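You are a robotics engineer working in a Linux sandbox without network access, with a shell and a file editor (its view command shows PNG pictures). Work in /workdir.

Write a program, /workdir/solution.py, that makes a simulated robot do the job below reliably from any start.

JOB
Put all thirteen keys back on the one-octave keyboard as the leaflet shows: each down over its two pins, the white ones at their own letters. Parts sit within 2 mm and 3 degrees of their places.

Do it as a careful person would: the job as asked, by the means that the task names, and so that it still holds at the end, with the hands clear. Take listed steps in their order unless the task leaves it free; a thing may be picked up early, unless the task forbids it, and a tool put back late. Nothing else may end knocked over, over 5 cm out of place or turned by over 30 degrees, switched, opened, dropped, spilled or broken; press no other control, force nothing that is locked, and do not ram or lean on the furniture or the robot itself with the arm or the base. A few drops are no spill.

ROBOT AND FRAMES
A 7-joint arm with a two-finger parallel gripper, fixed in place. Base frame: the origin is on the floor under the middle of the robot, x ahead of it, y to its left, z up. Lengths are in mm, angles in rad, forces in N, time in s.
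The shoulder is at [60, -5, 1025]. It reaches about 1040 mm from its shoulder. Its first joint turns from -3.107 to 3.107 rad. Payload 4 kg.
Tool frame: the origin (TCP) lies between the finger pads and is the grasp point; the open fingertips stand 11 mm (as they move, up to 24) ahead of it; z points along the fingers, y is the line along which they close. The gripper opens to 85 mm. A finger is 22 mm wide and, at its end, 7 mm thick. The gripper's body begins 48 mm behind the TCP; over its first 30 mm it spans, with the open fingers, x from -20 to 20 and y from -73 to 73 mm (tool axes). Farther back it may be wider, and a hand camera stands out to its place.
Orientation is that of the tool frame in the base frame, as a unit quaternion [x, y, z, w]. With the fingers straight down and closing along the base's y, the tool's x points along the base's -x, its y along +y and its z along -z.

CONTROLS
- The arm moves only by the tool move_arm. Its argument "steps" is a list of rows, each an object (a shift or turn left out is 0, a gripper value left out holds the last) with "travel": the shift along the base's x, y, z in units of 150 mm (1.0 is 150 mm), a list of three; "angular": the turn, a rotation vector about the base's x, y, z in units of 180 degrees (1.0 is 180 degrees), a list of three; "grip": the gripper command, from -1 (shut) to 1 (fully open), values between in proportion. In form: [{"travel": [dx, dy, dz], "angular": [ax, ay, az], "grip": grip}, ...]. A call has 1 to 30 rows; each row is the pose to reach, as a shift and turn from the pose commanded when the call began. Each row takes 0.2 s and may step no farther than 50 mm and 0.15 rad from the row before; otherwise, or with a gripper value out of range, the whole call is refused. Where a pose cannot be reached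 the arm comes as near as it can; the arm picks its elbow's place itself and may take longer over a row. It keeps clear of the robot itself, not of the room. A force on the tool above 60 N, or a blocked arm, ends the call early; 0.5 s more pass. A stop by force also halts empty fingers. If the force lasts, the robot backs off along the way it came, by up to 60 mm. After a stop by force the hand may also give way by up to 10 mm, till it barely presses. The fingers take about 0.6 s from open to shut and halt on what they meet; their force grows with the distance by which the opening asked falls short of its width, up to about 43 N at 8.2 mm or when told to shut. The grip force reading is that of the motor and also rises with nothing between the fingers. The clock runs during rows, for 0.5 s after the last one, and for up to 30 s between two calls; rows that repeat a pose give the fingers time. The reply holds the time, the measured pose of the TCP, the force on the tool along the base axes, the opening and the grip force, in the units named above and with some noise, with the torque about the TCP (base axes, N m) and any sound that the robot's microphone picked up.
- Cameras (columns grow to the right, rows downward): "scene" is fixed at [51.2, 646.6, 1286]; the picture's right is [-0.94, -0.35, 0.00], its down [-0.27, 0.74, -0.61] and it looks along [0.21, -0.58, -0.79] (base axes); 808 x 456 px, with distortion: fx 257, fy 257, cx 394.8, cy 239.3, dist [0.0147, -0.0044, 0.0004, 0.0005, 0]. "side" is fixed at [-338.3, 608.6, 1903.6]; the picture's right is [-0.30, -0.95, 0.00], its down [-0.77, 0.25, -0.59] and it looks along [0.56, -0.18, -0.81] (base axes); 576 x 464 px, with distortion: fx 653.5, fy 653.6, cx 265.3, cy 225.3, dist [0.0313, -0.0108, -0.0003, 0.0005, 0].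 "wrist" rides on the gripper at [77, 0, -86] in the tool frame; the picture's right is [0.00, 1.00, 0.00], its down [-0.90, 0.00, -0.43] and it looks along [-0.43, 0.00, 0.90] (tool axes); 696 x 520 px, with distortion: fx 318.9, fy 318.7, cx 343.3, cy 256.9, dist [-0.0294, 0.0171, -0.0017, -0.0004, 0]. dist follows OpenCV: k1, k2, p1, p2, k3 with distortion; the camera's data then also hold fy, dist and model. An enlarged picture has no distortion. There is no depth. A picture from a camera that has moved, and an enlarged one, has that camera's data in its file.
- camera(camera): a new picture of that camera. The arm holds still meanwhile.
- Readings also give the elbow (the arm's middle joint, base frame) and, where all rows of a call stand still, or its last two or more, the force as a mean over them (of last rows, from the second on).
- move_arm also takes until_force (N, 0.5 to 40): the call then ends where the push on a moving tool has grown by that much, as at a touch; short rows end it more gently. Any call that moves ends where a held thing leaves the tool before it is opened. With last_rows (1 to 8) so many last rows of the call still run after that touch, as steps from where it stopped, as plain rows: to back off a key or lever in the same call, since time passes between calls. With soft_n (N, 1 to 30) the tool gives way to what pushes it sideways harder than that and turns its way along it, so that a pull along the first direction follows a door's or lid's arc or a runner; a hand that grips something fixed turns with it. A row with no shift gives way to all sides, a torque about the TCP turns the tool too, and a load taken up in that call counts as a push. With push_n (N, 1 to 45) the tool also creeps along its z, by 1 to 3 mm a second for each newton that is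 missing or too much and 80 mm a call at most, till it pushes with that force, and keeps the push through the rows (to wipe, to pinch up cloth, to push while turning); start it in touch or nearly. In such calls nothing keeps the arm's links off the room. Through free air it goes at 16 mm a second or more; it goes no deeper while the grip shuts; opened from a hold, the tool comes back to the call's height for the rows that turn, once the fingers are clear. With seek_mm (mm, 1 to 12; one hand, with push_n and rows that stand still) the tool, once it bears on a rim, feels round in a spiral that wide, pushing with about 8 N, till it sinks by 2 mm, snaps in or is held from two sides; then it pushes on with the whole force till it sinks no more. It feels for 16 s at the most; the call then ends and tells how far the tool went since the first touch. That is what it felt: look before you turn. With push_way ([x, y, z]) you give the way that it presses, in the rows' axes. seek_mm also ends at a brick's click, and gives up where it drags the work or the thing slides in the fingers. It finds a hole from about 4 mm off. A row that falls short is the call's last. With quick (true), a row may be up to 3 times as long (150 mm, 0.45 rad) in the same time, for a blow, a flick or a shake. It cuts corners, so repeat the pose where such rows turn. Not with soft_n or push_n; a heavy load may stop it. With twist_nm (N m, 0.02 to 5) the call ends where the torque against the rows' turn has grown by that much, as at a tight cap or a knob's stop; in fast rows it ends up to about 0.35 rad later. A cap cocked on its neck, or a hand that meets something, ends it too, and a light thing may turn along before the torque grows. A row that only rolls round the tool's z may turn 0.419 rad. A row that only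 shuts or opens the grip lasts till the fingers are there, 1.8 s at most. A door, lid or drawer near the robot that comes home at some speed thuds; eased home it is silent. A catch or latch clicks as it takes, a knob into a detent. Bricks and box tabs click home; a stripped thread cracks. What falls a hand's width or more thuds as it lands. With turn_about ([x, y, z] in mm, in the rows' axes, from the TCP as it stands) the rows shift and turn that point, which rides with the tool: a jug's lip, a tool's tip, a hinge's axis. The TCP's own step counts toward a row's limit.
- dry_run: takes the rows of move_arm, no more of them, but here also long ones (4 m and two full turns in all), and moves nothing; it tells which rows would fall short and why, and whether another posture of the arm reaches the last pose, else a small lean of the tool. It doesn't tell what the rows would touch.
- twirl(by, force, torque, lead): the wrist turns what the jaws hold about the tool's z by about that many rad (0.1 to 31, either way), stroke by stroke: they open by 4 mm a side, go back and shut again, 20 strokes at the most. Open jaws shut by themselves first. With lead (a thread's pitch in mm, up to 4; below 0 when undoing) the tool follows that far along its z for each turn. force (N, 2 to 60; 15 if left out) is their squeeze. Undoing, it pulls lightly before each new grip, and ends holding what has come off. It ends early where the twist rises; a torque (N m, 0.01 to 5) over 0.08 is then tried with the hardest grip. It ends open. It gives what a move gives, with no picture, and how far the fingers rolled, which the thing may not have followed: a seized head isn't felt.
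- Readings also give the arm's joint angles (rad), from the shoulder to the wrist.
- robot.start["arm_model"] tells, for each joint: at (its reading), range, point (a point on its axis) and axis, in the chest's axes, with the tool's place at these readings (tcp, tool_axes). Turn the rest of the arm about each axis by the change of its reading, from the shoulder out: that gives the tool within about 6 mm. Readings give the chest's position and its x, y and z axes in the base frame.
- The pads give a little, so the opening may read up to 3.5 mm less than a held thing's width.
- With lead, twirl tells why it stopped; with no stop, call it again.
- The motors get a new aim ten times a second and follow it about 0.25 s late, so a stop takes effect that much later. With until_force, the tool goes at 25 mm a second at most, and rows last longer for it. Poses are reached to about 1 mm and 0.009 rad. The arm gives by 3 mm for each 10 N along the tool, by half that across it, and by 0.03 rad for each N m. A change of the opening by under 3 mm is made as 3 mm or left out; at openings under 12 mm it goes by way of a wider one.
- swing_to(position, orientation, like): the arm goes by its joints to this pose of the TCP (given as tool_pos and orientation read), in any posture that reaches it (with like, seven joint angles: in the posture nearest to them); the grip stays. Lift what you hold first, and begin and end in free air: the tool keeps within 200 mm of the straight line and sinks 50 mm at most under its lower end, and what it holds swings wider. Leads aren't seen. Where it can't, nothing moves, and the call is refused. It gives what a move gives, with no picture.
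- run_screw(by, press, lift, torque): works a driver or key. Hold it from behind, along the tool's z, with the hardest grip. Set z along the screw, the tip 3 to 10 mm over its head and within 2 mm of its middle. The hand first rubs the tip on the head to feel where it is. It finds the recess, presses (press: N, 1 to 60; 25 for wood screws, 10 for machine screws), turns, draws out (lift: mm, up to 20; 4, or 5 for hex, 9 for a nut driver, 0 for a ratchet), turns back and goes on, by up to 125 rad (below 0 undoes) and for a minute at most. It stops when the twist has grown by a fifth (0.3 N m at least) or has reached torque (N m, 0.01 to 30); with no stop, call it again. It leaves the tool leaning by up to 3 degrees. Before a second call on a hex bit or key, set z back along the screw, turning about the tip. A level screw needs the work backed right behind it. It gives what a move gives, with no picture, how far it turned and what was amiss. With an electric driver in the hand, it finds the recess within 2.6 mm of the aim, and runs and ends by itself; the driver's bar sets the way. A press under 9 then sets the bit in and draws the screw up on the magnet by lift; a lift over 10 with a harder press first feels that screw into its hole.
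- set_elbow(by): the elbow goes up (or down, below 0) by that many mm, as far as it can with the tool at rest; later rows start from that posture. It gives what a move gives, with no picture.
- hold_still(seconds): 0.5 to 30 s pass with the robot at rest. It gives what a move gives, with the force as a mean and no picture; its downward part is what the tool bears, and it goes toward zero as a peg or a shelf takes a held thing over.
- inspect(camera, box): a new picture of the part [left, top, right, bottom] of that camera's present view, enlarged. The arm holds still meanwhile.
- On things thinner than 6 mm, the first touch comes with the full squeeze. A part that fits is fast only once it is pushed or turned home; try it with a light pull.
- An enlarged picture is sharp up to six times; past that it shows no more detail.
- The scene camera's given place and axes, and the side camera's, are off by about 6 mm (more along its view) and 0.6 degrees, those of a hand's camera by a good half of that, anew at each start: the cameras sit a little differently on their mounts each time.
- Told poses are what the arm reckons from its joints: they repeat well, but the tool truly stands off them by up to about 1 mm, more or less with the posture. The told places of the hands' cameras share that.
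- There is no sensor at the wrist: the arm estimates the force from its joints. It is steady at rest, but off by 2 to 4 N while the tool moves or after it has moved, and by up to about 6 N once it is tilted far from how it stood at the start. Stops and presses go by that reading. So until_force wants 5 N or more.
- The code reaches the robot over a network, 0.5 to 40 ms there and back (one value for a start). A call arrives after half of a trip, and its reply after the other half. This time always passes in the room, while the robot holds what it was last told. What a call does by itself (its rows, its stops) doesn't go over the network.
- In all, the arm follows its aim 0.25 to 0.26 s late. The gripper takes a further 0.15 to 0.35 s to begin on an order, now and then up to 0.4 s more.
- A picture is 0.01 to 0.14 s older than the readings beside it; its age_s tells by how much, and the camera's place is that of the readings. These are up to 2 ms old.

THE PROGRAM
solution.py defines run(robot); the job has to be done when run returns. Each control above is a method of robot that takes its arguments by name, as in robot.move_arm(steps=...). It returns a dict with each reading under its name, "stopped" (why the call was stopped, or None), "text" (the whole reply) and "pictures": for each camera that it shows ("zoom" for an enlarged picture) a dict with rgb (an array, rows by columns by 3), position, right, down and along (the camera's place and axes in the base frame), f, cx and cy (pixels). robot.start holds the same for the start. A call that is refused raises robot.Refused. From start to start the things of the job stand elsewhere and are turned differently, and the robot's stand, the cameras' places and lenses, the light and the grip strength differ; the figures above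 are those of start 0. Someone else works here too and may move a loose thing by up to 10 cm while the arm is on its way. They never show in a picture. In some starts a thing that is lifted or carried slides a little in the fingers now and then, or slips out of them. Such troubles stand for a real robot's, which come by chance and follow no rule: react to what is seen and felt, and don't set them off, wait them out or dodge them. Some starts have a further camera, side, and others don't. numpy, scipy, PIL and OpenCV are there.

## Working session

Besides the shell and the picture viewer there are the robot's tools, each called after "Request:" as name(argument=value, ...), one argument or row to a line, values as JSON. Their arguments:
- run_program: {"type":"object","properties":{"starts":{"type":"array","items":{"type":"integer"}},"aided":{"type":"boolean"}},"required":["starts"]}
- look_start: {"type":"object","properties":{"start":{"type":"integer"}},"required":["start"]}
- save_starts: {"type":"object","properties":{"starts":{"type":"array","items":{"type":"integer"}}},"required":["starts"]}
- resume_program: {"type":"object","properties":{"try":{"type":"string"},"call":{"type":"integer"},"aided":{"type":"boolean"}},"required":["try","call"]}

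Start 0 reads:
clock: 0.0
tool_pos: [415.5, 196.5, 1050.7]
orientation: [0.0, 1.0, 0.0, -0.001]
ft_force: [0.0, 0.0, 0.0]
moment: [0.0, 0.0, 0.0]
gripper_width: 85.1
finger_force: 0.0
joint angles: [0.035, 0.302, -0.632, 1.548, 0.182, 1.353, 2.456]
elbow: [181.8, -2.1, 1428.0]
chest position: [0.0, 0.0, 1024.9]
chest axes: [[1.0, 0.0, 0.0], [0.0, 1.0, 0.0], [0.0, 0.0, 1.0]]
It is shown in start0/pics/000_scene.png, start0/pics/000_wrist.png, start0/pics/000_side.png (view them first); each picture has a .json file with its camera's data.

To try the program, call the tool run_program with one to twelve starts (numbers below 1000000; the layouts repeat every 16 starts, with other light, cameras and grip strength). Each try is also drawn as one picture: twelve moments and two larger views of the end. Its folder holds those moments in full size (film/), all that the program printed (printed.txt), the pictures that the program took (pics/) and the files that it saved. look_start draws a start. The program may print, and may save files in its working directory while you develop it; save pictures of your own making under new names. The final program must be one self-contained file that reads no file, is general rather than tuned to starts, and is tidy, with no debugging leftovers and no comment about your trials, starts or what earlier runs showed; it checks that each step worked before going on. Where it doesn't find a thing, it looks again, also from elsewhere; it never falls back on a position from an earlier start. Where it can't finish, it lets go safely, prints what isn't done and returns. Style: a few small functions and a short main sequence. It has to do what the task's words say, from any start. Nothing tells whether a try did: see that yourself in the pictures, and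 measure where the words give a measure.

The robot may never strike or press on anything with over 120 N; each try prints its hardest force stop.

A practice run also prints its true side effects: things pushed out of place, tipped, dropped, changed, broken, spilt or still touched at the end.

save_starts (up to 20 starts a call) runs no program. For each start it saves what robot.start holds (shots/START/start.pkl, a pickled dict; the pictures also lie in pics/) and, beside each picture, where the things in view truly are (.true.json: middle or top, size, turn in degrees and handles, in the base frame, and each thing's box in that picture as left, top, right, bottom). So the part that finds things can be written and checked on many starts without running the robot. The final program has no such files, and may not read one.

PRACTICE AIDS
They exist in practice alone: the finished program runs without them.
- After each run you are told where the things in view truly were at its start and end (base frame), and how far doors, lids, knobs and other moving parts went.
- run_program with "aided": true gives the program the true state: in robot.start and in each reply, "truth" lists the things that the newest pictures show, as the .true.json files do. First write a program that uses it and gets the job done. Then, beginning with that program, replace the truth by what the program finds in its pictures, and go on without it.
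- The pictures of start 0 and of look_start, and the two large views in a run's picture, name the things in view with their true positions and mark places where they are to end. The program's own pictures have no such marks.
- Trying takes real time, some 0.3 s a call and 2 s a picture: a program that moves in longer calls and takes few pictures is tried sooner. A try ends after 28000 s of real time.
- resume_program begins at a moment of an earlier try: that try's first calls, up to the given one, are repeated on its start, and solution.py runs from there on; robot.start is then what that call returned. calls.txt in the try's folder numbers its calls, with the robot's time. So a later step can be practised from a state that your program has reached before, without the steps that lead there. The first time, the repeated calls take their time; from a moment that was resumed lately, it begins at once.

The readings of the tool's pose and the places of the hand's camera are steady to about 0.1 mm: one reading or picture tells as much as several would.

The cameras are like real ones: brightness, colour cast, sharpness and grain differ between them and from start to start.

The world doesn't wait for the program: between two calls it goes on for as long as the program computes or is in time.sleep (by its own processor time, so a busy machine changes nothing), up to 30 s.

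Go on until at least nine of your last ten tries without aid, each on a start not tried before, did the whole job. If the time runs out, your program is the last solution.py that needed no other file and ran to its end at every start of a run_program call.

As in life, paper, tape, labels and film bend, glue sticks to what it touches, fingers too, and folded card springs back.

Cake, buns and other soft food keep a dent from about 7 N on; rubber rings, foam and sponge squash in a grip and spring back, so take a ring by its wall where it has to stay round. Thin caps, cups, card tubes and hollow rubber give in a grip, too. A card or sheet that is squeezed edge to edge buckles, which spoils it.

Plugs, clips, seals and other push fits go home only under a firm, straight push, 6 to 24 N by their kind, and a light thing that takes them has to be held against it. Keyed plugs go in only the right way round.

```bash
cd /workdir && ls -laR . | head -50 && cat start0/pics/*.json && nproc && python3 -c "import cv2, scipy, numpy; print(cv2.__version__, scipy.__version__, numpy.__version__)"; python3 --version; free -g
```

```text
.:
total 16
drwxr-xr-x  4 agent agent 4096 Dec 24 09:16 .
drwxr-xr-x 22 root  root  4096 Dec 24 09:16 ..
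drwxr-xr-x  2 agent agent 4096 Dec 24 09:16 pics
drwxr-xr-x  3 agent agent 4096 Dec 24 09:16 start0

./pics:
total 8
drwxr-xr-x 2 agent agent 4096 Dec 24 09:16 .
drwxr-xr-x 4 agent agent 4096 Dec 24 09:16 ..

./start0:
total 12
drwxr-xr-x 3 agent agent 4096 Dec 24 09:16 .
drwxr-xr-x 4 agent agent 4096 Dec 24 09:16 ..
drwxr-xr-x 2 agent agent 4096 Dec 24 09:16 pics

./start0/pics:
total 1496
drwxr-xr-x 2 agent agent   4096 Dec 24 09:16 .
drwxr-xr-x 3 agent agent   4096 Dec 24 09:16 ..
-rw-r--r-- 1 agent agent    274 Jan  1  1970 000_scene.json
-rw-r--r-- 1 agent agent 570303 Jan  1  1970 000_scene.png
-rw-r--r-- 1 agent agent    276 Jan  1  1970 000_side.json
-rw-r--r-- 1 agent agent 438209 Jan  1  1970 000_side.png
-rw-r--r-- 1 agent agent    275 Jan  1  1970 000_wrist.json
-rw-r--r-- 1 agent agent 499458 Jan  1  1970 000_wrist.png
{"position": [51.2, 646.6, 1286.0], "right": [-0.9377, -0.3476, 0.0], "down": [-0.2745, 0.7405, -0.6135], "along": [0.2132, -0.5752, -0.7897], "f": 257.0, "cx": 394.8, "cy": 239.3, "fy": 257.0, "dist": [0.0147, -0.0044, 0.0004, 0.0005, 0], "model": "radial", "age_s": 0.046}{"position": [-338.3, 608.6, 1903.6], "right": [-0.3048, -0.9524, 0.0], "down": [-0.7709, 0.2467, -0.5873], "along": [0.5593, -0.179, -0.8094], "f": 653.5, "cx": 265.3, "cy": 225.3, "fy": 653.6, "dist": [0.0313, -0.0108, -0.0003, 0.0005, 0], "model": "radial", "age_s": 0.037}{"position": [339.2, 196.8, 1135.6], "right": [0.0005, 1.0, -0.0004], "down": [0.9032, -0.0003, 0.4294], "along": [0.4294, -0.0006, -0.9032], "f": 318.9, "cx": 343.3, "cy": 256.9, "fy": 318.7, "dist": [-0.0294, 0.0171, -0.0017, -0.0004, 0], "model": "radial", "age_s": 0.027}2
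4.12.0 1.16.1 2.3.5
Python 3.13.15
               total        used        free      shared  buff/cache   available
Mem:               3           0           3           0           0           3
Swap:              0           0           0
```

View /workdir/start0/pics/000_scene.png

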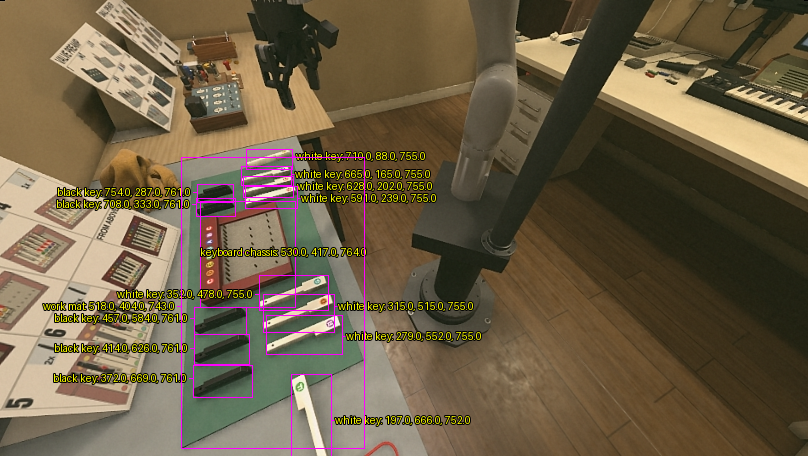

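View /workdir/start0/pics/000_wrist.png

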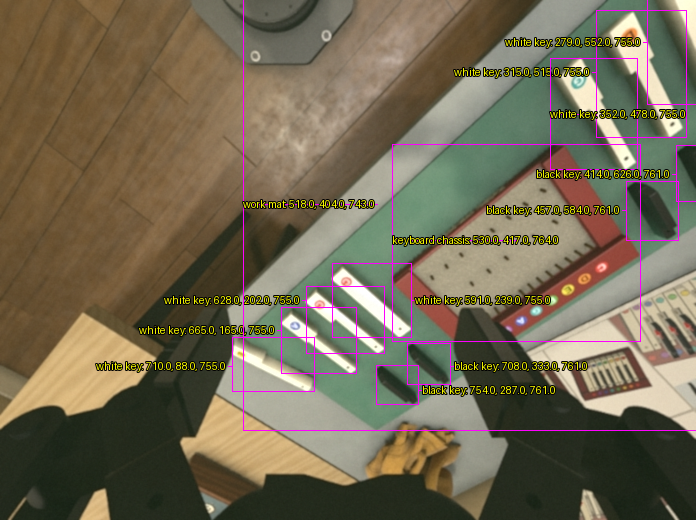

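View /workdir/start0/pics/000_side.png

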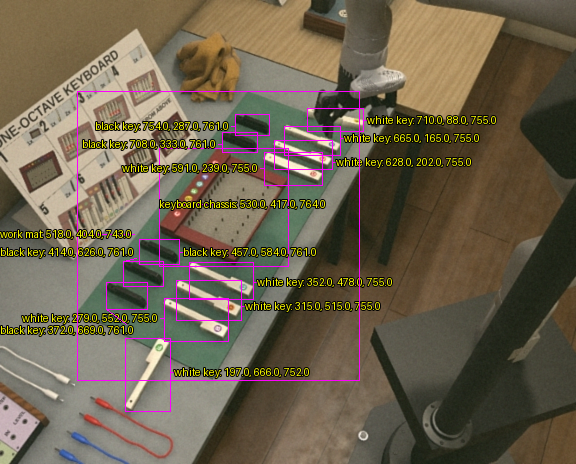

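Request:
save_starts(
  starts=[0,1,2,3,4,5,6,7,8,9,10,11,12,13,14,15],
)

```text
shots/0: start.pkl, pics/000_scene.true.json, pics/000_wrist.true.json, pics/000_side.true.json
shots/1: start.pkl, pics/000_scene.true.json, pics/000_wrist.true.json, pics/000_side.true.json
shots/2: start.pkl, pics/000_scene.true.json, pics/000_wrist.true.json, pics/000_side.true.json
shots/3: start.pkl, pics/000_scene.true.json, pics/000_wrist.true.json, pics/000_side.true.json
shots/4: start.pkl, pics/000_scene.true.json, pics/000_wrist.true.json, pics/000_side.true.json
shots/5: start.pkl, pics/000_scene.true.json, pics/000_wrist.true.json, pics/000_side.true.json
shots/6: start.pkl, pics/000_scene.true.json, pics/000_wrist.true.json, pics/000_side.true.json
shots/7: start.pkl, pics/000_scene.true.json, pics/000_wrist.true.json, pics/000_side.true.json
shots/8: start.pkl, pics/000_scene.true.json, pics/000_wrist.true.json, pics/000_side.true.json
shots/9: start.pkl, pics/000_scene.true.json, pics/000_wrist.true.json, pics/000_side.true.json
shots/10: start.pkl, pics/000_scene.true.json, pics/000_wrist.true.json, pics/000_side.true.json
shots/11: start.pkl, pics/000_scene.true.json, pics/000_wrist.true.json, pics/000_side.true.json
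shots/12: start.pkl, pics/000_scene.true.json, pics/000_wrist.true.json, pics/000_side.true.json
shots/13: start.pkl, pics/000_scene.true.json, pics/000_wrist.true.json, pics/000_side.true.json
shots/14: start.pkl, pics/000_scene.true.json, pics/000_wrist.true.json, pics/000_side.true.json
shots/15: start.pkl, pics/000_scene.true.json, pics/000_wrist.true.json, pics/000_side.true.json
```

Request:
look_start(
  start=1,
)

```text
clock: 0.0
tool_pos: [419.1, 188.3, 1068.9]
orientation: [0.001, 1.0, 0.0, -0.001]
ft_force: [0.0, 0.0, 0.0]
moment: [0.0, 0.0, 0.0]
gripper_width: 85.2
finger_force: 0.0
joint angles: [0.04, 0.283, -0.59, 1.503, 0.157, 1.405, 2.503]
elbow: [174.2, -1.8, 1429.8]
chest position: [0.0, 0.0, 1024.9]
chest axes: [[1.0, 0.0, 0.0], [0.0, 1.0, 0.0], [0.0, 0.0, 1.0]]
pictures: runs/002_start1/pics/000_scene.png, runs/002_start1/pics/000_wrist.png, runs/002_start1/pics/000_side.png
```

```bash
cd /workdir && ls shots/* shots/0/pics && python3 -c "
import pickle,json
s=pickle.load(open('shots/0/start.pkl','rb'))
for k,v in s.items():
    if k=='pictures':
        for c,p in v.items(): print(c,{a:(b if a!='rgb' else b.shape) for a,b in p.items()})
    else: print(k,repr(v))
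print(open('shots/0/pics/000_scene.true.json').read())
"
```

```text
shots/0:
pics
start.pkl

shots/0/pics:
000_scene.json
000_scene.png
000_scene.true.json
000_side.json
000_side.png
000_side.true.json
000_wrist.json
000_wrist.png
000_wrist.true.json

shots/1:
pics
start.pkl

shots/10:
pics
start.pkl

shots/11:
pics
start.pkl

shots/12:
pics
start.pkl

shots/13:
pics
start.pkl

shots/14:
pics
start.pkl

shots/15:
pics
start.pkl

shots/2:
pics
start.pkl

shots/3:
pics
start.pkl

shots/4:
pics
start.pkl

shots/5:
pics
start.pkl

shots/6:
pics
start.pkl

shots/7:
pics
start.pkl

shots/8:
pics
start.pkl

shots/9:
pics
start.pkl
stopped None
text 'clock: 0.0\ntool_pos: [415.5, 196.5, 1050.7]\norientation: [0.0, 1.0, 0.0, -0.001]\nft_force: [0.0, 0.0, 0.0]\nmoment: [0.0, 0.0, 0.0]\ngripper_width: 85.1\nfinger_force: 0.0\njoint angles: [0.035, 0.302, -0.632, 1.548, 0.182, 1.353, 2.456]\nelbow: [181.8, -2.1, 1428.0]\nchest position: [0.0, 0.0, 1024.9]\nchest axes: [[1.0, 0.0, 0.0], [0.0, 1.0, 0.0], [0.0, 0.0, 1.0]]'
clock 0.0
tool_pos [415.5, 196.5, 1050.7]
orientation [0.0, 1.0, 0.0, -0.001]
ft_force [0.0, 0.0, 0.0]
moment [0.0, 0.0, 0.0]
gripper_width 85.1
finger_force 0.0
joint angles [0.035, 0.302, -0.632, 1.548, 0.182, 1.353, 2.456]
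elbow [181.8, -2.1, 1428.0]
chest position [0.0, 0.0, 1024.9]
chest axes [[1.0, 0.0, 0.0], [0.0, 1.0, 0.0], [0.0, 0.0, 1.0]]
scene {'position': array([  51.2,  646.6, 1286. ]), 'right': array([-0.9377, -0.3476,  0.    ]), 'down': array([-0.2745,  0.7405, -0.6135]), 'along': array([ 0.2132, -0.5752, -0.7897]), 'f': 257.0, 'cx': 394.8, 'cy': 239.3, 'fy': 257.0, 'dist': array([ 0.0147, -0.0044,  0.0004,  0.0005,  0.    ]), 'model': 'radial', 'age_s': 0.046, 'rgb': (456, 808, 3)}
wrist {'position': array([ 339.2,  196.8, 1135.6]), 'right': array([ 5.e-04,  1.e+00, -4.e-04]), 'down': array([ 9.032e-01, -3.000e-04,  4.294e-01]), 'along': array([ 4.294e-01, -6.000e-04, -9.032e-01]), 'f': 318.9, 'cx': 343.3, 'cy': 256.9, 'fy': 318.7, 'dist': array([-0.0294,  0.0171, -0.0017, -0.0004,  0.    ]), 'model': 'radial', 'age_s': 0.027, 'rgb': (520, 696, 3)}
side {'position': array([-338.3,  608.6, 1903.6]), 'right': array([-0.3048, -0.9524,  0.    ]), 'down': array([-0.7709,  0.2467, -0.5873]), 'along': array([ 0.5593, -0.179 , -0.8094]), 'f': 653.5, 'cx': 265.3, 'cy': 225.3, 'fy': 653.6, 'dist': array([ 0.0313, -0.0108, -0.0003,  0.0005,  0.    ]), 'model': 'radial', 'age_s': 0.037, 'rgb': (464, 576, 3)}
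arm_model {'at': [0.03491, 0.30247, -0.63181, 1.54758, 0.18117, 1.35193, 2.45638], 'range': [[-3.05433, 3.05433], [-2.19911, 2.19911], [-3.05433, 3.05433], [0.03491, 2.53073], [-3.05433, 3.05433], [-2.04204, 2.04204], [-3.05433, 3.05433]], 'point': [[60.0, 0.0, -128.4], [60.2, -5.4, 0.0], [123.0, -9.6, 200.8], [181.9, -2.4, 402.8], [335.7, 131.3, 358.4], [415.6, 196.8, 335.3], [415.4, 196.9, 167.9]], 'axis': [[0.0, 0.0, 1.0], [-0.0349, 0.9994, 0.0], [-0.2977, -0.0104, -0.9546], [-0.5917, 0.7867, 0.1759], [-0.7559, -0.6173, 0.2181], [-0.6325, 0.7746, 0.0002], [0.0009, 0.0005, 1.0]], 'slides': [False, False, False, False, False, False, False], 'tcp': [415.3, 196.8, 25.8], 'tool_axes': [[-1.0, 0.0005, 0.0009], [0.0005, 1.0, -0.0005], [-0.0009, -0.0005, -1.0]]}
{"time_s": 0.0, "things": [{"name": "keyboard chassis", "centre": [530.0, 417.0, 764.0], "size": [250.0, 184.0, 36.0], "yaw": -45.0, "tilt": 0, "foot_top_z": [746.0, 782.0], "box": [200, 201, 295, 307]}, {"name": "white key", "centre": [628.0, 202.0, 755.0], "size": [22.0, 140.0, 18.0], "yaw": -45.0, "tilt": 0, "foot_top_z": [746.0, 764.0], "box": [243, 176, 293, 197]}, {"name": "white key", "centre": [315.0, 515.0, 755.0], "size": [22.0, 140.0, 18.0], "yaw": -45.0, "tilt": 0, "foot_top_z": [746.0, 764.0], "box": [263, 294, 334, 332]}, {"name": "white key", "centre": [710.0, 88.0, 755.0], "size": [23.0, 140.0, 18.0], "yaw": -31.0, "tilt": 14, "foot_top_z": [740.0, 770.0], "box": [246, 149, 292, 169]}, {"name": "white key", "centre": [197.0, 666.0, 752.0], "size": [22.0, 140.0, 18.0], "yaw": 48.0, "tilt": 3, "foot_top_z": [740.0, 765.0], "box": [291, 374, 331, 471]}, {"name": "white key", "centre": [352.0, 478.0, 755.0], "size": [22.0, 140.0, 18.0], "yaw": -45.0, "tilt": 0, "foot_top_z": [746.0, 764.0], "box": [259, 275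, 328, 310]}, {"name": "white key", "centre": [665.0, 165.0, 755.0], "size": [22.0, 140.0, 18.0], "yaw": -45.0, "tilt": 0, "foot_top_z": [746.0, 764.0], "box": [241, 166, 291, 185]}, {"name": "white key", "centre": [279.0, 552.0, 755.0], "size": [23.0, 140.0, 18.0], "yaw": -45.0, "tilt": 0, "foot_top_z": [746.0, 764.0], "box": [266, 315, 342, 354]}, {"name": "white key", "centre": [591.0, 239.0, 755.0], "size": [23.0, 140.0, 18.0], "yaw": -45.0, "tilt": 0, "foot_top_z": [746.0, 764.0], "box": [245, 186, 297, 208]}, {"name": "black key", "centre": [372.0, 669.0, 761.0], "size": [12.0, 88.0, 30.0], "yaw": -45.0, "tilt": 0, "foot_top_z": [746.0, 776.0], "box": [193, 365, 252, 397]}, {"name": "black key", "centre": [414.0, 626.0, 761.0], "size": [12.0, 88.0, 30.0], "yaw": -45.0, "tilt": 0, "foot_top_z": [746.0, 776.0], "box": [194, 334, 249, 364]}, {"name": "black key", "centre": [457.0, 584.0, 761.0], "size": [12.0, 88.0, 30.0], "yaw": -45.0, "tilt": 0, "foot_top_z": [746.0, 776.0], "box": [194, 307, 246, 334]}, {"name": "black key", "centre": [708.0, 333.0, 761.0], "size": [12.0, 88.0, 30.0], "yaw": -45.0, "tilt": 0, "foot_top_z": [746.0, 776.0], "box": [196, 198, 235, 216]}, {"name": "black key", "centre": [754.0, 287.0, 761.0], "size": [12.0, 88.0, 30.0], "yaw": -45.0, "tilt": 0, "foot_top_z": [746.0, 776.0], "box": [197, 184, 233, 202]}, {"name": "work mat", "centre": [518.0, 404.0, 743.0], "size": [720.0, 310.0, 6.0], "yaw": -45.0, "tilt": 0, "foot_top_z": [740.0, 746.0], "box": [181, 157, 364, 448]}]}
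```

View /workdir/runs/002_start1/pics/000_scene.png

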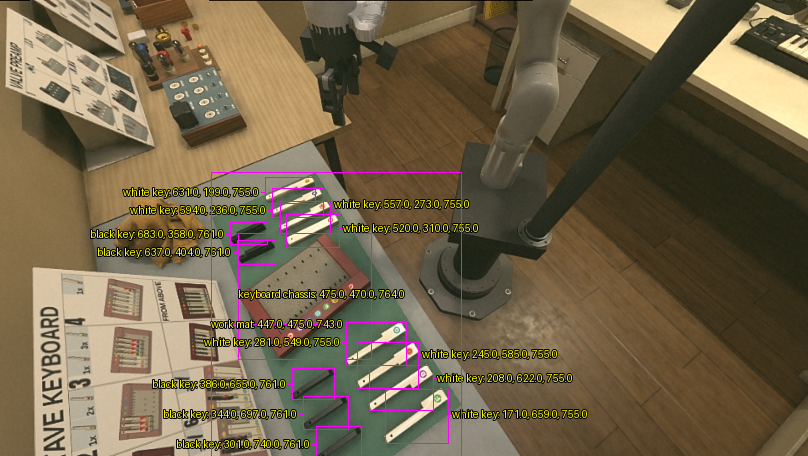

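```bash
cd /workdir && cat > tr.py <<'E'
import json,glob,sys,pickle
def truth(s):
    out={}
    for f in glob.glob(f'shots/{s}/pics/*.true.json'):
        for t in json.load(open(f))['things']:
            out[(t['name'],tuple(t.get('centre',t.get('top',[]))))]=t
    return sorted(out.values(),key=lambda t:(t['name'],t['centre'][1]))
if __name__=='__main__':
  for s in sys.argv[1:]:
    st=pickle.load(open(f'shots/{s}/start.pkl','rb'))
    print('==',s,st['tool_pos'],list(st['pictures']),st['pictures']['scene']['position'], st['pictures']['wrist']['f'], st['pictures']['wrist']['rgb'].shape)
    for t in truth(s): print('  ',t['name'][:8],[int(x) for x in t['centre']],[int(x) for x in t['size']],t['yaw'],t['tilt'],t['foot_top_z'], [k for k in t if k not in('name','centre','size','yaw','tilt','foot_top_z','box')] or '')
E
python3 tr.py $(seq 0 15)
python3 -c "
import cv2,numpy as np
for k in range(2):
  ims=[cv2.imread(f'shots/{s}/pics/000_side.png') for s in range(8*k,8*k+8)]
  ims=[cv2.resize(i,(576,464)) for i in ims]+[np.zeros((464,576,3),np.uint8)]
  cv2.imwrite(f'pics/side{k}.png',np.vstack([np.hstack(ims[i*3:i*3+3]) for i in range(3)]))
"
```

```text
== 0 [415.5, 196.5, 1050.7] ['scene', 'wrist', 'side'] [  51.2  646.6 1286. ] 318.9 (520, 696, 3)
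   black ke [754, 287, 761] [12, 88, 30] -45.0 0 [746.0, 776.0] 
   black ke [708, 333, 761] [12, 88, 30] -45.0 0 [746.0, 776.0] 
   black ke [457, 584, 761] [12, 88, 30] -45.0 0 [746.0, 776.0] 
   black ke [414, 626, 761] [12, 88, 30] -45.0 0 [746.0, 776.0] 
   black ke [372, 669, 761] [12, 88, 30] -45.0 0 [746.0, 776.0] 
   keyboard [530, 417, 764] [250, 184, 36] -45.0 0 [746.0, 782.0] 
   white ke [710, 88, 755] [23, 140, 18] -31.0 14 [740.0, 770.0] 
   white ke [665, 165, 755] [22, 140, 18] -45.0 0 [746.0, 764.0] 
   white ke [628, 202, 755] [22, 140, 18] -45.0 0 [746.0, 764.0] 
   white ke [591, 239, 755] [23, 140, 18] -45.0 0 [746.0, 764.0] 
   white ke [352, 478, 755] [22, 140, 18] -45.0 0 [746.0, 764.0] 
   white ke [315, 515, 755] [22, 140, 18] -45.0 0 [746.0, 764.0] 
   white ke [279, 552, 755] [23, 140, 18] -45.0 0 [746.0, 764.0] 
   white ke [197, 666, 752] [22, 140, 18] 48.0 3 [740.0, 765.0] 
   work mat [518, 404, 743] [720, 310, 6] -45.0 0 [740.0, 746.0] 
== 1 [419.1, 188.3, 1068.9] ['scene', 'wrist', 'side'] [ 220.7  647.2 1445.6] 318.9 (520, 696, 3)
   black ke [683, 358, 761] [12, 88, 30] -45.0 0 [746.0, 776.0] 
   black ke [637, 404, 761] [12, 88, 30] -45.0 0 [746.0, 776.0] 
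   black ke [386, 655, 761] [12, 88, 30] -45.0 0 [746.0, 776.0] 
   black ke [344, 697, 761] [12, 88, 30] -45.0 0 [746.0, 776.0] 
   black ke [301, 740, 761] [12, 88, 30] -45.0 0 [746.0, 776.0] 
   keyboard [475, 470, 764] [250, 184, 36] 56.0 0 [746.0, 782.0] 
   white ke [631, 199, 755] [23, 140, 18] -45.0 0 [746.0, 764.0] 
   white ke [594, 236, 755] [22, 140, 18] -45.0 0 [746.0, 764.0] 
   white ke [557, 273, 755] [22, 140, 18] -45.0 0 [746.0, 764.0] 
   white ke [520, 310, 755] [23, 140, 18] -45.0 0 [746.0, 764.0] 
   white ke [281, 549, 755] [22, 140, 18] -45.0 0 [746.0, 764.0] 
   white ke [245, 585, 755] [22, 140, 18] -45.0 0 [746.0, 764.0] 
   white ke [208, 622, 755] [23, 140, 18] -45.0 0 [746.0, 764.0] 
   white ke [171, 659, 755] [22, 140, 18] -45.0 0 [746.0, 764.0] 
   work mat [447, 475, 743] [720, 310, 6] -45.0 0 [740.0, 746.0] 
== 2 [398.3, 230.6, 1101.0] ['scene', 'wrist', 'side'] [ 403.  -647.1 1446.5] 318.9 (520, 696, 3)
   black ke [718, 322, 761] [12, 88, 30] -45.0 0 [746.0, 776.0] 
   black ke [672, 368, 761] [12, 88, 30] -45.0 0 [746.0, 776.0] 
   black ke [421, 619, 761] [12, 88, 30] -45.0 0 [746.0, 776.0] 
   black ke [379, 662, 761] [12, 88, 30] -45.0 0 [746.0, 776.0] 
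   black ke [337, 704, 761] [12, 88, 30] -45.0 0 [746.0, 776.0] 
   keyboard [495, 453, 764] [250, 184, 36] -45.0 0 [746.0, 782.0] 
   white ke [666, 164, 755] [23, 140, 18] -45.0 0 [746.0, 764.0] 
   white ke [629, 201, 755] [22, 140, 18] -45.0 0 [746.0, 764.0] 
   white ke [593, 238, 755] [22, 140, 18] -45.0 0 [746.0, 764.0] 
   white ke [556, 274, 755] [23, 140, 18] -45.0 0 [746.0, 764.0] 
   white ke [317, 513, 755] [22, 140, 18] -45.0 0 [746.0, 764.0] 
   white ke [280, 550, 755] [22, 140, 18] -45.0 0 [746.0, 764.0] 
   white ke [243, 587, 755] [23, 140, 18] -45.0 0 [746.0, 764.0] 
   white ke [181, 718, 752] [22, 140, 18] 23.0 3 [740.0, 765.0] 
   work mat [482, 440, 743] [720, 310, 6] -45.0 0 [740.0, 746.0] 
== 3 [126.9, 417.0, 1055.1] ['scene', 'wrist', 'side'] [  48.9  648.7 1445. ] 318.9 (520, 696, 3)
   black ke [626, 253, 761] [12, 88, 30] -46.0 0 [746.0, 776.0] 
   black ke [581, 299, 761] [12, 88, 30] -46.0 0 [746.0, 776.0] 
   black ke [332, 553, 761] [12, 88, 30] -46.0 0 [746.0, 776.0] 
   black ke [290, 596, 761] [12, 88, 30] -46.0 0 [746.0, 776.0] 
   black ke [249, 639, 761] [12, 88, 30] -46.0 0 [746.0, 776.0] 
   keyboard [404, 386, 764] [250, 184, 36] -46.0 0 [746.0, 782.0] 
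   white ke [572, 95, 755] [23, 140, 18] -46.0 0 [746.0, 764.0] 
   white ke [536, 132, 755] [22, 140, 18] -46.0 0 [746.0, 764.0] 
   white ke [499, 170, 755] [22, 140, 18] -46.0 0 [746.0, 764.0] 
   white ke [463, 207, 755] [23, 140, 18] -46.0 0 [746.0, 764.0] 
   white ke [227, 448, 755] [22, 140, 18] -46.0 0 [746.0, 764.0] 
   white ke [190, 486, 755] [22, 140, 18] -46.0 0 [746.0, 764.0] 
   white ke [154, 523, 755] [23, 140, 18] -46.0 0 [746.0, 764.0] 
   white ke [118, 708, 749] [22, 140, 18] 107.0 0 [740.0, 758.0] 
   work mat [391, 373, 743] [720, 310, 6] -46.0 0 [740.0, 746.0] 
== 4 [538.2, -48.1, 1006.0] ['scene', 'wrist', 'side'] [  53.6  648.  1286.5] 318.9 (520, 696, 3)
   black ke [635, 189, 761] [12, 88, 30] -44.0 0 [746.0, 776.0] 
   black ke [589, 234, 761] [12, 88, 30] -44.0 0 [746.0, 776.0] 
   black ke [332, 479, 761] [12, 88, 30] -44.0 0 [746.0, 776.0] 
   black ke [289, 521, 761] [12, 88, 30] -44.0 0 [746.0, 776.0] 
   black ke [245, 562, 761] [12, 88, 30] -44.0 0 [746.0, 776.0] 
   keyboard [387, 298, 764] [250, 184, 36] -158.0 0 [746.0, 782.0] 
   white ke [594, -15, 755] [23, 140, 18] -11.0 7 [740.0, 770.0] 
   white ke [549, 65, 755] [22, 140, 18] -44.0 0 [746.0, 764.0] 
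   white ke [511, 101, 755] [22, 140, 18] -44.0 0 [746.0, 764.0] 
   white ke [474, 137, 755] [23, 140, 18] -44.0 0 [746.0, 764.0] 
   white ke [230, 371, 755] [22, 140, 18] -44.0 0 [746.0, 764.0] 
   white ke [192, 407, 755] [22, 140, 18] -44.0 0 [746.0, 764.0] 
   white ke [155, 443, 755] [23, 140, 18] -44.0 0 [746.0, 764.0] 
   white ke [106, 500, 755] [22, 140, 18] -66.0 0 [746.0, 764.0] 
== 5 [250.6, 385.9, 1005.8] ['scene', 'wrist', 'side'] [ 219.8 -495.4 1447.7] 318.9 (520, 696, 3)
   black ke [774, 257, 761] [12, 88, 30] -45.0 0 [746.0, 776.0] 
   black ke [722, 305, 761] [12, 88, 30] 72.0 0 [746.0, 776.0] 
   black ke [474, 551, 761] [12, 88, 30] -45.0 0 [746.0, 776.0] 
   black ke [432, 593, 761] [12, 88, 30] -45.0 0 [746.0, 776.0] 
   black ke [389, 635, 761] [12, 88, 30] -45.0 0 [746.0, 776.0] 
   keyboard [513, 372, 764] [250, 184, 36] -128.0 0 [746.0, 782.0] 
   white ke [715, 40, 755] [23, 140, 18] 8.0 6 [740.0, 770.0] 
   white ke [686, 134, 755] [22, 140, 18] -45.0 0 [746.0, 764.0] 
   white ke [649, 171, 755] [22, 140, 18] -45.0 0 [746.0, 764.0] 
   white ke [612, 207, 755] [23, 140, 18] -45.0 0 [746.0, 764.0] 
   white ke [371, 444, 755] [22, 140, 18] -45.0 0 [746.0, 764.0] 
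   white ke [334, 481, 755] [22, 140, 18] -45.0 0 [746.0, 764.0] 
   white ke [296, 517, 755] [23, 140, 18] -45.0 0 [746.0, 764.0] 
   white ke [259, 554, 755] [22, 140, 18] -45.0 0 [746.0, 764.0] 
   work mat [537, 372, 743] [720, 310, 6] -45.0 0 [740.0, 746.0] 
== 6 [381.5, 219.2, 1090.2] ['scene', 'wrist', 'side'] [ 220.  -644.9 1448.3] 318.9 (520, 696, 3)
   black ke [683, 287, 761] [12, 88, 30] -45.0 0 [746.0, 776.0] 
   black ke [618, 353, 761] [12, 88, 30] -119.0 0 [746.0, 776.0] 
   black ke [386, 584, 761] [12, 88, 30] -45.0 0 [746.0, 776.0] 
   black ke [344, 626, 761] [12, 88, 30] -45.0 0 [746.0, 776.0] 
   black ke [301, 669, 761] [12, 88, 30] -45.0 0 [746.0, 776.0] 
   keyboard [394, 393, 764] [250, 184, 36] 46.0 0 [746.0, 782.0] 
   white ke [631, 129, 755] [23, 140, 18] -45.0 0 [746.0, 764.0] 
   white ke [594, 165, 755] [22, 140, 18] -45.0 0 [746.0, 764.0] 
   white ke [557, 202, 755] [22, 140, 18] -45.0 0 [746.0, 764.0] 
   white ke [528, 249, 755] [23, 140, 18] -51.0 0 [746.0, 764.0] 
   white ke [281, 478, 755] [22, 140, 18] -45.0 0 [746.0, 764.0] 
   white ke [245, 515, 755] [22, 140, 18] -45.0 0 [746.0, 764.0] 
   white ke [208, 552, 755] [23, 140, 18] -45.0 0 [746.0, 764.0] 
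   white ke [171, 588, 755] [22, 140, 18] -45.0 0 [746.0, 764.0] 
   work mat [447, 404, 743] [720, 310, 6] -45.0 0 [740.0, 746.0] 
== 7 [338.3, 310.0, 1078.2] ['scene', 'wrist', 'side'] [ 400.   500.3 1444.8] 318.9 (520, 696, 3)
   black ke [683, 358, 761] [12, 88, 30] -45.0 0 [746.0, 776.0] 
   black ke [637, 404, 761] [12, 88, 30] -45.0 0 [746.0, 776.0] 
   black ke [386, 655, 761] [12, 88, 30] -45.0 0 [746.0, 776.0] 
   black ke [344, 697, 761] [12, 88, 30] -45.0 0 [746.0, 776.0] 
   black ke [301, 740, 761] [12, 88, 30] -45.0 0 [746.0, 776.0] 
   keyboard [469, 472, 764] [250, 184, 36] -131.0 0 [746.0, 782.0] 
   white ke [636, 144, 754] [23, 140, 18] -57.0 11 [740.0, 767.0] 
   white ke [594, 236, 755] [22, 140, 18] -45.0 0 [746.0, 764.0] 
   white ke [557, 273, 755] [22, 140, 18] -45.0 0 [746.0, 764.0] 
   white ke [520, 310, 755] [23, 140, 18] -45.0 0 [746.0, 764.0] 
   white ke [281, 549, 755] [22, 140, 18] -45.0 0 [746.0, 764.0] 
   white ke [245, 585, 755] [22, 140, 18] -45.0 0 [746.0, 764.0] 
   white ke [208, 622, 755] [23, 140, 18] -45.0 0 [746.0, 764.0] 
   white ke [171, 659, 755] [22, 140, 18] -45.0 0 [746.0, 764.0] 
   work mat [447, 475, 743] [720, 310, 6] -45.0 0 [740.0, 746.0] 
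== 8 [443.1, 123.0, 1012.4] ['scene', 'wrist', 'side'] [ 222.6  648.  1286.6] 318.9 (520, 696, 3)
   black ke [666, 208, 761] [12, 88, 30] 79.0 0 [746.0, 776.0] 
   black ke [603, 269, 761] [12, 88, 30] -36.0 0 [746.0, 776.0] 
   black ke [385, 507, 761] [12, 88, 30] -45.0 0 [746.0, 776.0] 
   black ke [342, 550, 761] [12, 88, 30] -45.0 0 [746.0, 776.0] 
   black ke [259, 622, 761] [12, 88, 30] 30.0 0 [746.0, 776.0] 
   keyboard [458, 341, 764] [250, 184, 36] -45.0 0 [746.0, 782.0] 
   white ke [630, 52, 755] [23, 140, 18] -45.0 0 [746.0, 764.0] 
   white ke [593, 89, 755] [22, 140, 18] -45.0 0 [746.0, 764.0] 
   white ke [556, 126, 755] [22, 140, 18] -45.0 0 [746.0, 764.0] 
   white ke [519, 162, 755] [23, 140, 18] -45.0 0 [746.0, 764.0] 
   white ke [280, 401, 755] [22, 140, 18] -45.0 0 [746.0, 764.0] 
   white ke [243, 438, 755] [22, 140, 18] -45.0 0 [746.0, 764.0] 
   white ke [207, 475, 755] [23, 140, 18] -45.0 0 [746.0, 764.0] 
   white ke [139, 540, 754] [22, 140, 18] -159.0 5 [740.0, 769.0] 
   work mat [446, 328, 743] [720, 310, 6] -45.0 0 [740.0, 746.0] 
== 9 [314.2, 314.5, 1078.1] ['scene', 'wrist', 'side'] [ 223.9 -496.1 1289.2] 318.9 (520, 696, 3)
   black ke [718, 322, 761] [12, 88, 30] -45.0 0 [746.0, 776.0] 
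   black ke [672, 368, 761] [12, 88, 30] -45.0 0 [746.0, 776.0] 
   black ke [421, 619, 761] [12, 88, 30] -45.0 0 [746.0, 776.0] 
   black ke [379, 662, 761] [12, 88, 30] -45.0 0 [746.0, 776.0] 
   black ke [289, 739, 761] [12, 88, 30] -86.0 0 [746.0, 776.0] 
   keyboard [482, 414, 764] [250, 184, 36] -142.0 0 [746.0, 782.0] 
   white ke [666, 164, 755] [23, 140, 18] -45.0 0 [746.0, 764.0] 
   white ke [629, 201, 755] [22, 140, 18] -45.0 0 [746.0, 764.0] 
   white ke [593, 238, 755] [22, 140, 18] -45.0 0 [746.0, 764.0] 
   white ke [556, 274, 755] [23, 140, 18] -45.0 0 [746.0, 764.0] 
   white ke [317, 513, 755] [22, 140, 18] -45.0 0 [746.0, 764.0] 
   white ke [280, 550, 755] [22, 140, 18] -45.0 0 [746.0, 764.0] 
   white ke [243, 587, 755] [23, 140, 18] -45.0 0 [746.0, 764.0] 
   white ke [206, 624, 755] [22, 140, 18] -45.0 0 [746.0, 764.0] 
   work mat [482, 440, 743] [720, 310, 6] -45.0 0 [740.0, 746.0] 
== 10 [283.4, 362.0, 1051.0] ['scene', 'wrist', 'side'] [ 219.5  648.  1445.2] 318.9 (520, 696, 3)
   black ke [754, 287, 761] [12, 88, 30] -45.0 0 [746.0, 776.0] 
   black ke [708, 333, 761] [12, 88, 30] -45.0 0 [746.0, 776.0] 
   black ke [457, 584, 761] [12, 88, 30] -45.0 0 [746.0, 776.0] 
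   black ke [414, 626, 761] [12, 88, 30] -45.0 0 [746.0, 776.0] 
   black ke [372, 669, 761] [12, 88, 30] -45.0 0 [746.0, 776.0] 
   keyboard [530, 417, 764] [250, 184, 36] -45.0 0 [746.0, 782.0] 
   white ke [739, 107, 755] [23, 140, 18] -162.0 0 [746.0, 764.0] 
   white ke [665, 165, 755] [22, 140, 18] -45.0 0 [746.0, 764.0] 
   white ke [628, 202, 755] [22, 140, 18] -45.0 0 [746.0, 764.0] 
   white ke [591, 239, 755] [23, 140, 18] -45.0 0 [746.0, 764.0] 
   white ke [352, 478, 755] [22, 140, 18] -45.0 0 [746.0, 764.0] 
   white ke [315, 515, 755] [22, 140, 18] -45.0 0 [746.0, 764.0] 
   white ke [279, 552, 755] [23, 140, 18] -45.0 0 [746.0, 764.0] 
   white ke [242, 588, 755] [22, 140, 18] -45.0 0 [746.0, 764.0] 
   work mat [518, 404, 743] [720, 310, 6] -45.0 0 [740.0, 746.0] 
== 11 [452.9, 79.5, 1060.8] ['scene', 'wrist', 'side'] [ 219.8  647.  1446.2] 318.9 (520, 696, 3)
   black ke [648, 252, 761] [12, 88, 30] -45.0 0 [746.0, 776.0] 
   black ke [602, 298, 761] [12, 88, 30] -45.0 0 [746.0, 776.0] 
   black ke [351, 549, 761] [12, 88, 30] -45.0 0 [746.0, 776.0] 
   black ke [308, 591, 761] [12, 88, 30] -45.0 0 [746.0, 776.0] 
   black ke [234, 647, 761] [12, 88, 30] -21.0 0 [746.0, 776.0] 
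   keyboard [390, 350, 764] [250, 184, 36] 20.0 0 [746.0, 782.0] 
   white ke [595, 20, 754] [23, 140, 18] -128.0 4 [740.0, 768.0] 
   white ke [559, 130, 755] [22, 140, 18] -45.0 0 [746.0, 764.0] 
   white ke [522, 167, 755] [22, 140, 18] -45.0 0 [746.0, 764.0] 
   white ke [485, 204, 755] [23, 140, 18] -45.0 0 [746.0, 764.0] 
   white ke [246, 443, 755] [22, 140, 18] -45.0 0 [746.0, 764.0] 
   white ke [209, 479, 755] [22, 140, 18] -45.0 0 [746.0, 764.0] 
   white ke [173, 516, 755] [23, 140, 18] -45.0 0 [746.0, 764.0] 
   white ke [136, 553, 755] [22, 140, 18] -45.0 0 [746.0, 764.0] 
   work mat [412, 369, 743] [720, 310, 6] -45.0 0 [740.0, 746.0] 
== 12 [459.8, 19.4, 1028.6] ['scene', 'wrist', 'side'] [ 218.  -645.1 1288.1] 318.9 (520, 696, 3)
   black ke [743, 286, 761] [12, 88, 30] -45.0 0 [746.0, 776.0] 
   black ke [697, 332, 761] [12, 88, 30] -45.0 0 [746.0, 776.0] 
   black ke [445, 582, 761] [12, 88, 30] -45.0 0 [746.0, 776.0] 
   black ke [402, 624, 761] [12, 88, 30] -45.0 0 [746.0, 776.0] 
   black ke [360, 667, 761] [12, 88, 30] -45.0 0 [746.0, 776.0] 
   keyboard [519, 416, 764] [250, 184, 36] -45.0 0 [746.0, 782.0] 
   white ke [691, 128, 755] [23, 140, 18] -45.0 0 [746.0, 764.0] 
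   white ke [654, 164, 755] [22, 140, 18] -45.0 0 [746.0, 764.0] 
   white ke [617, 201, 755] [22, 140, 18] -45.0 0 [746.0, 764.0] 
   white ke [580, 238, 755] [23, 140, 18] -45.0 0 [746.0, 764.0] 
   white ke [341, 476, 755] [22, 140, 18] -45.0 0 [746.0, 764.0] 
   white ke [304, 512, 755] [22, 140, 18] -45.0 0 [746.0, 764.0] 
   white ke [267, 549, 755] [23, 140, 18] -45.0 0 [746.0, 764.0] 
   white ke [202, 600, 755] [22, 140, 18] 133.0 0 [746.0, 764.0] 
== 13 [139.0, 349.7, 1084.6] ['scene', 'wrist', 'side'] [  53.9  649.7 1446.4] 318.9 (520, 696, 3)
   black ke [602, 217, 761] [12, 88, 30] -45.0 0 [746.0, 776.0] 
   black ke [556, 262, 761] [12, 88, 30] -45.0 0 [746.0, 776.0] 
   black ke [304, 513, 761] [12, 88, 30] -45.0 0 [746.0, 776.0] 
   black ke [262, 555, 761] [12, 88, 30] -45.0 0 [746.0, 776.0] 
   black ke [219, 597, 761] [12, 88, 30] -45.0 0 [746.0, 776.0] 
   keyboard [378, 346, 764] [250, 184, 36] -45.0 0 [746.0, 782.0] 
   white ke [564, 4, 754] [23, 140, 18] -138.0 4 [740.0, 768.0] 
   white ke [514, 95, 755] [22, 140, 18] -45.0 0 [746.0, 764.0] 
   white ke [477, 131, 755] [22, 140, 18] -45.0 0 [746.0, 764.0] 
   white ke [440, 168, 755] [23, 140, 18] -45.0 0 [746.0, 764.0] 
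   white ke [200, 406, 755] [22, 140, 18] -45.0 0 [746.0, 764.0] 
   white ke [163, 443, 755] [22, 140, 18] -45.0 0 [746.0, 764.0] 
   white ke [126, 479, 755] [23, 140, 18] -45.0 0 [746.0, 764.0] 
   white ke [89, 516, 755] [22, 140, 18] -45.0 0 [746.0, 764.0] 
   work mat [366, 333, 743] [720, 310, 6] -45.0 0 [740.0, 746.0] 
== 14 [244.4, 437.3, 1003.6] ['scene', 'wrist', 'side'] [ 220.5 -494.5 1289.7] 318.9 (520, 696, 3)
   black ke [648, 252, 761] [12, 88, 30] -45.0 0 [746.0, 776.0] 
   black ke [562, 309, 761] [12, 88, 30] -112.0 0 [746.0, 776.0] 
   black ke [351, 549, 761] [12, 88, 30] -45.0 0 [746.0, 776.0] 
   black ke [308, 591, 761] [12, 88, 30] -45.0 0 [746.0, 776.0] 
   black ke [227, 664, 761] [12, 88, 30] 57.0 0 [746.0, 776.0] 
   keyboard [358, 365, 764] [250, 184, 36] 44.0 0 [746.0, 782.0] 
   leaflet [631, 559, 873] [420, 193, 265] -50.0 0 [740.0, 1005.0] 
   white ke [633, 59, 754] [23, 140, 18] -112.0 4 [740.0, 768.0] 
   white ke [559, 130, 755] [22, 140, 18] -45.0 0 [746.0, 764.0] 
   white ke [522, 167, 755] [22, 140, 18] -45.0 0 [746.0, 764.0] 
   white ke [485, 204, 755] [23, 140, 18] -45.0 0 [746.0, 764.0] 
   white ke [246, 443, 755] [22, 140, 18] -45.0 0 [746.0, 764.0] 
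   white ke [209, 479, 755] [22, 140, 18] -45.0 0 [746.0, 764.0] 
   white ke [173, 516, 755] [23, 140, 18] -45.0 0 [746.0, 764.0] 
   white ke [103, 535, 755] [22, 140, 18] 149.0 0 [746.0, 764.0] 
   work mat [412, 369, 743] [720, 310, 6] -45.0 0 [740.0, 746.0] 
== 15 [427.7, 74.7, 1063.2] ['scene', 'wrist', 'side'] [ 220.2  646.6 1445.9] 318.9 (520, 696, 3)
   black ke [754, 216, 761] [12, 88, 30] -45.0 0 [746.0, 776.0] 
   black ke [708, 262, 761] [12, 88, 30] -45.0 0 [746.0, 776.0] 
   black ke [457, 513, 761] [12, 88, 30] -45.0 0 [746.0, 776.0] 
   black ke [414, 556, 761] [12, 88, 30] -45.0 0 [746.0, 776.0] 
   black ke [372, 598, 761] [12, 88, 30] -45.0 0 [746.0, 776.0] 
   keyboard [530, 346, 764] [250, 184, 36] -45.0 0 [746.0, 782.0] 
   white ke [713, 27, 756] [23, 140, 18] -9.0 8 [740.0, 771.0] 
   white ke [665, 95, 755] [22, 140, 18] -45.0 0 [746.0, 764.0] 
   white ke [628, 132, 755] [22, 140, 18] -45.0 0 [746.0, 764.0] 
   white ke [591, 168, 755] [23, 140, 18] -45.0 0 [746.0, 764.0] 
   white ke [352, 407, 755] [22, 140, 18] -45.0 0 [746.0, 764.0] 
   white ke [315, 444, 755] [22, 140, 18] -45.0 0 [746.0, 764.0] 
   white ke [279, 481, 755] [23, 140, 18] -45.0 0 [746.0, 764.0] 
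   white ke [151, 562, 749] [22, 140, 18] -19.0 0 [740.0, 758.0] 
   work mat [518, 334, 743] [720, 310, 6] -45.0 0 [740.0, 746.0] 
```

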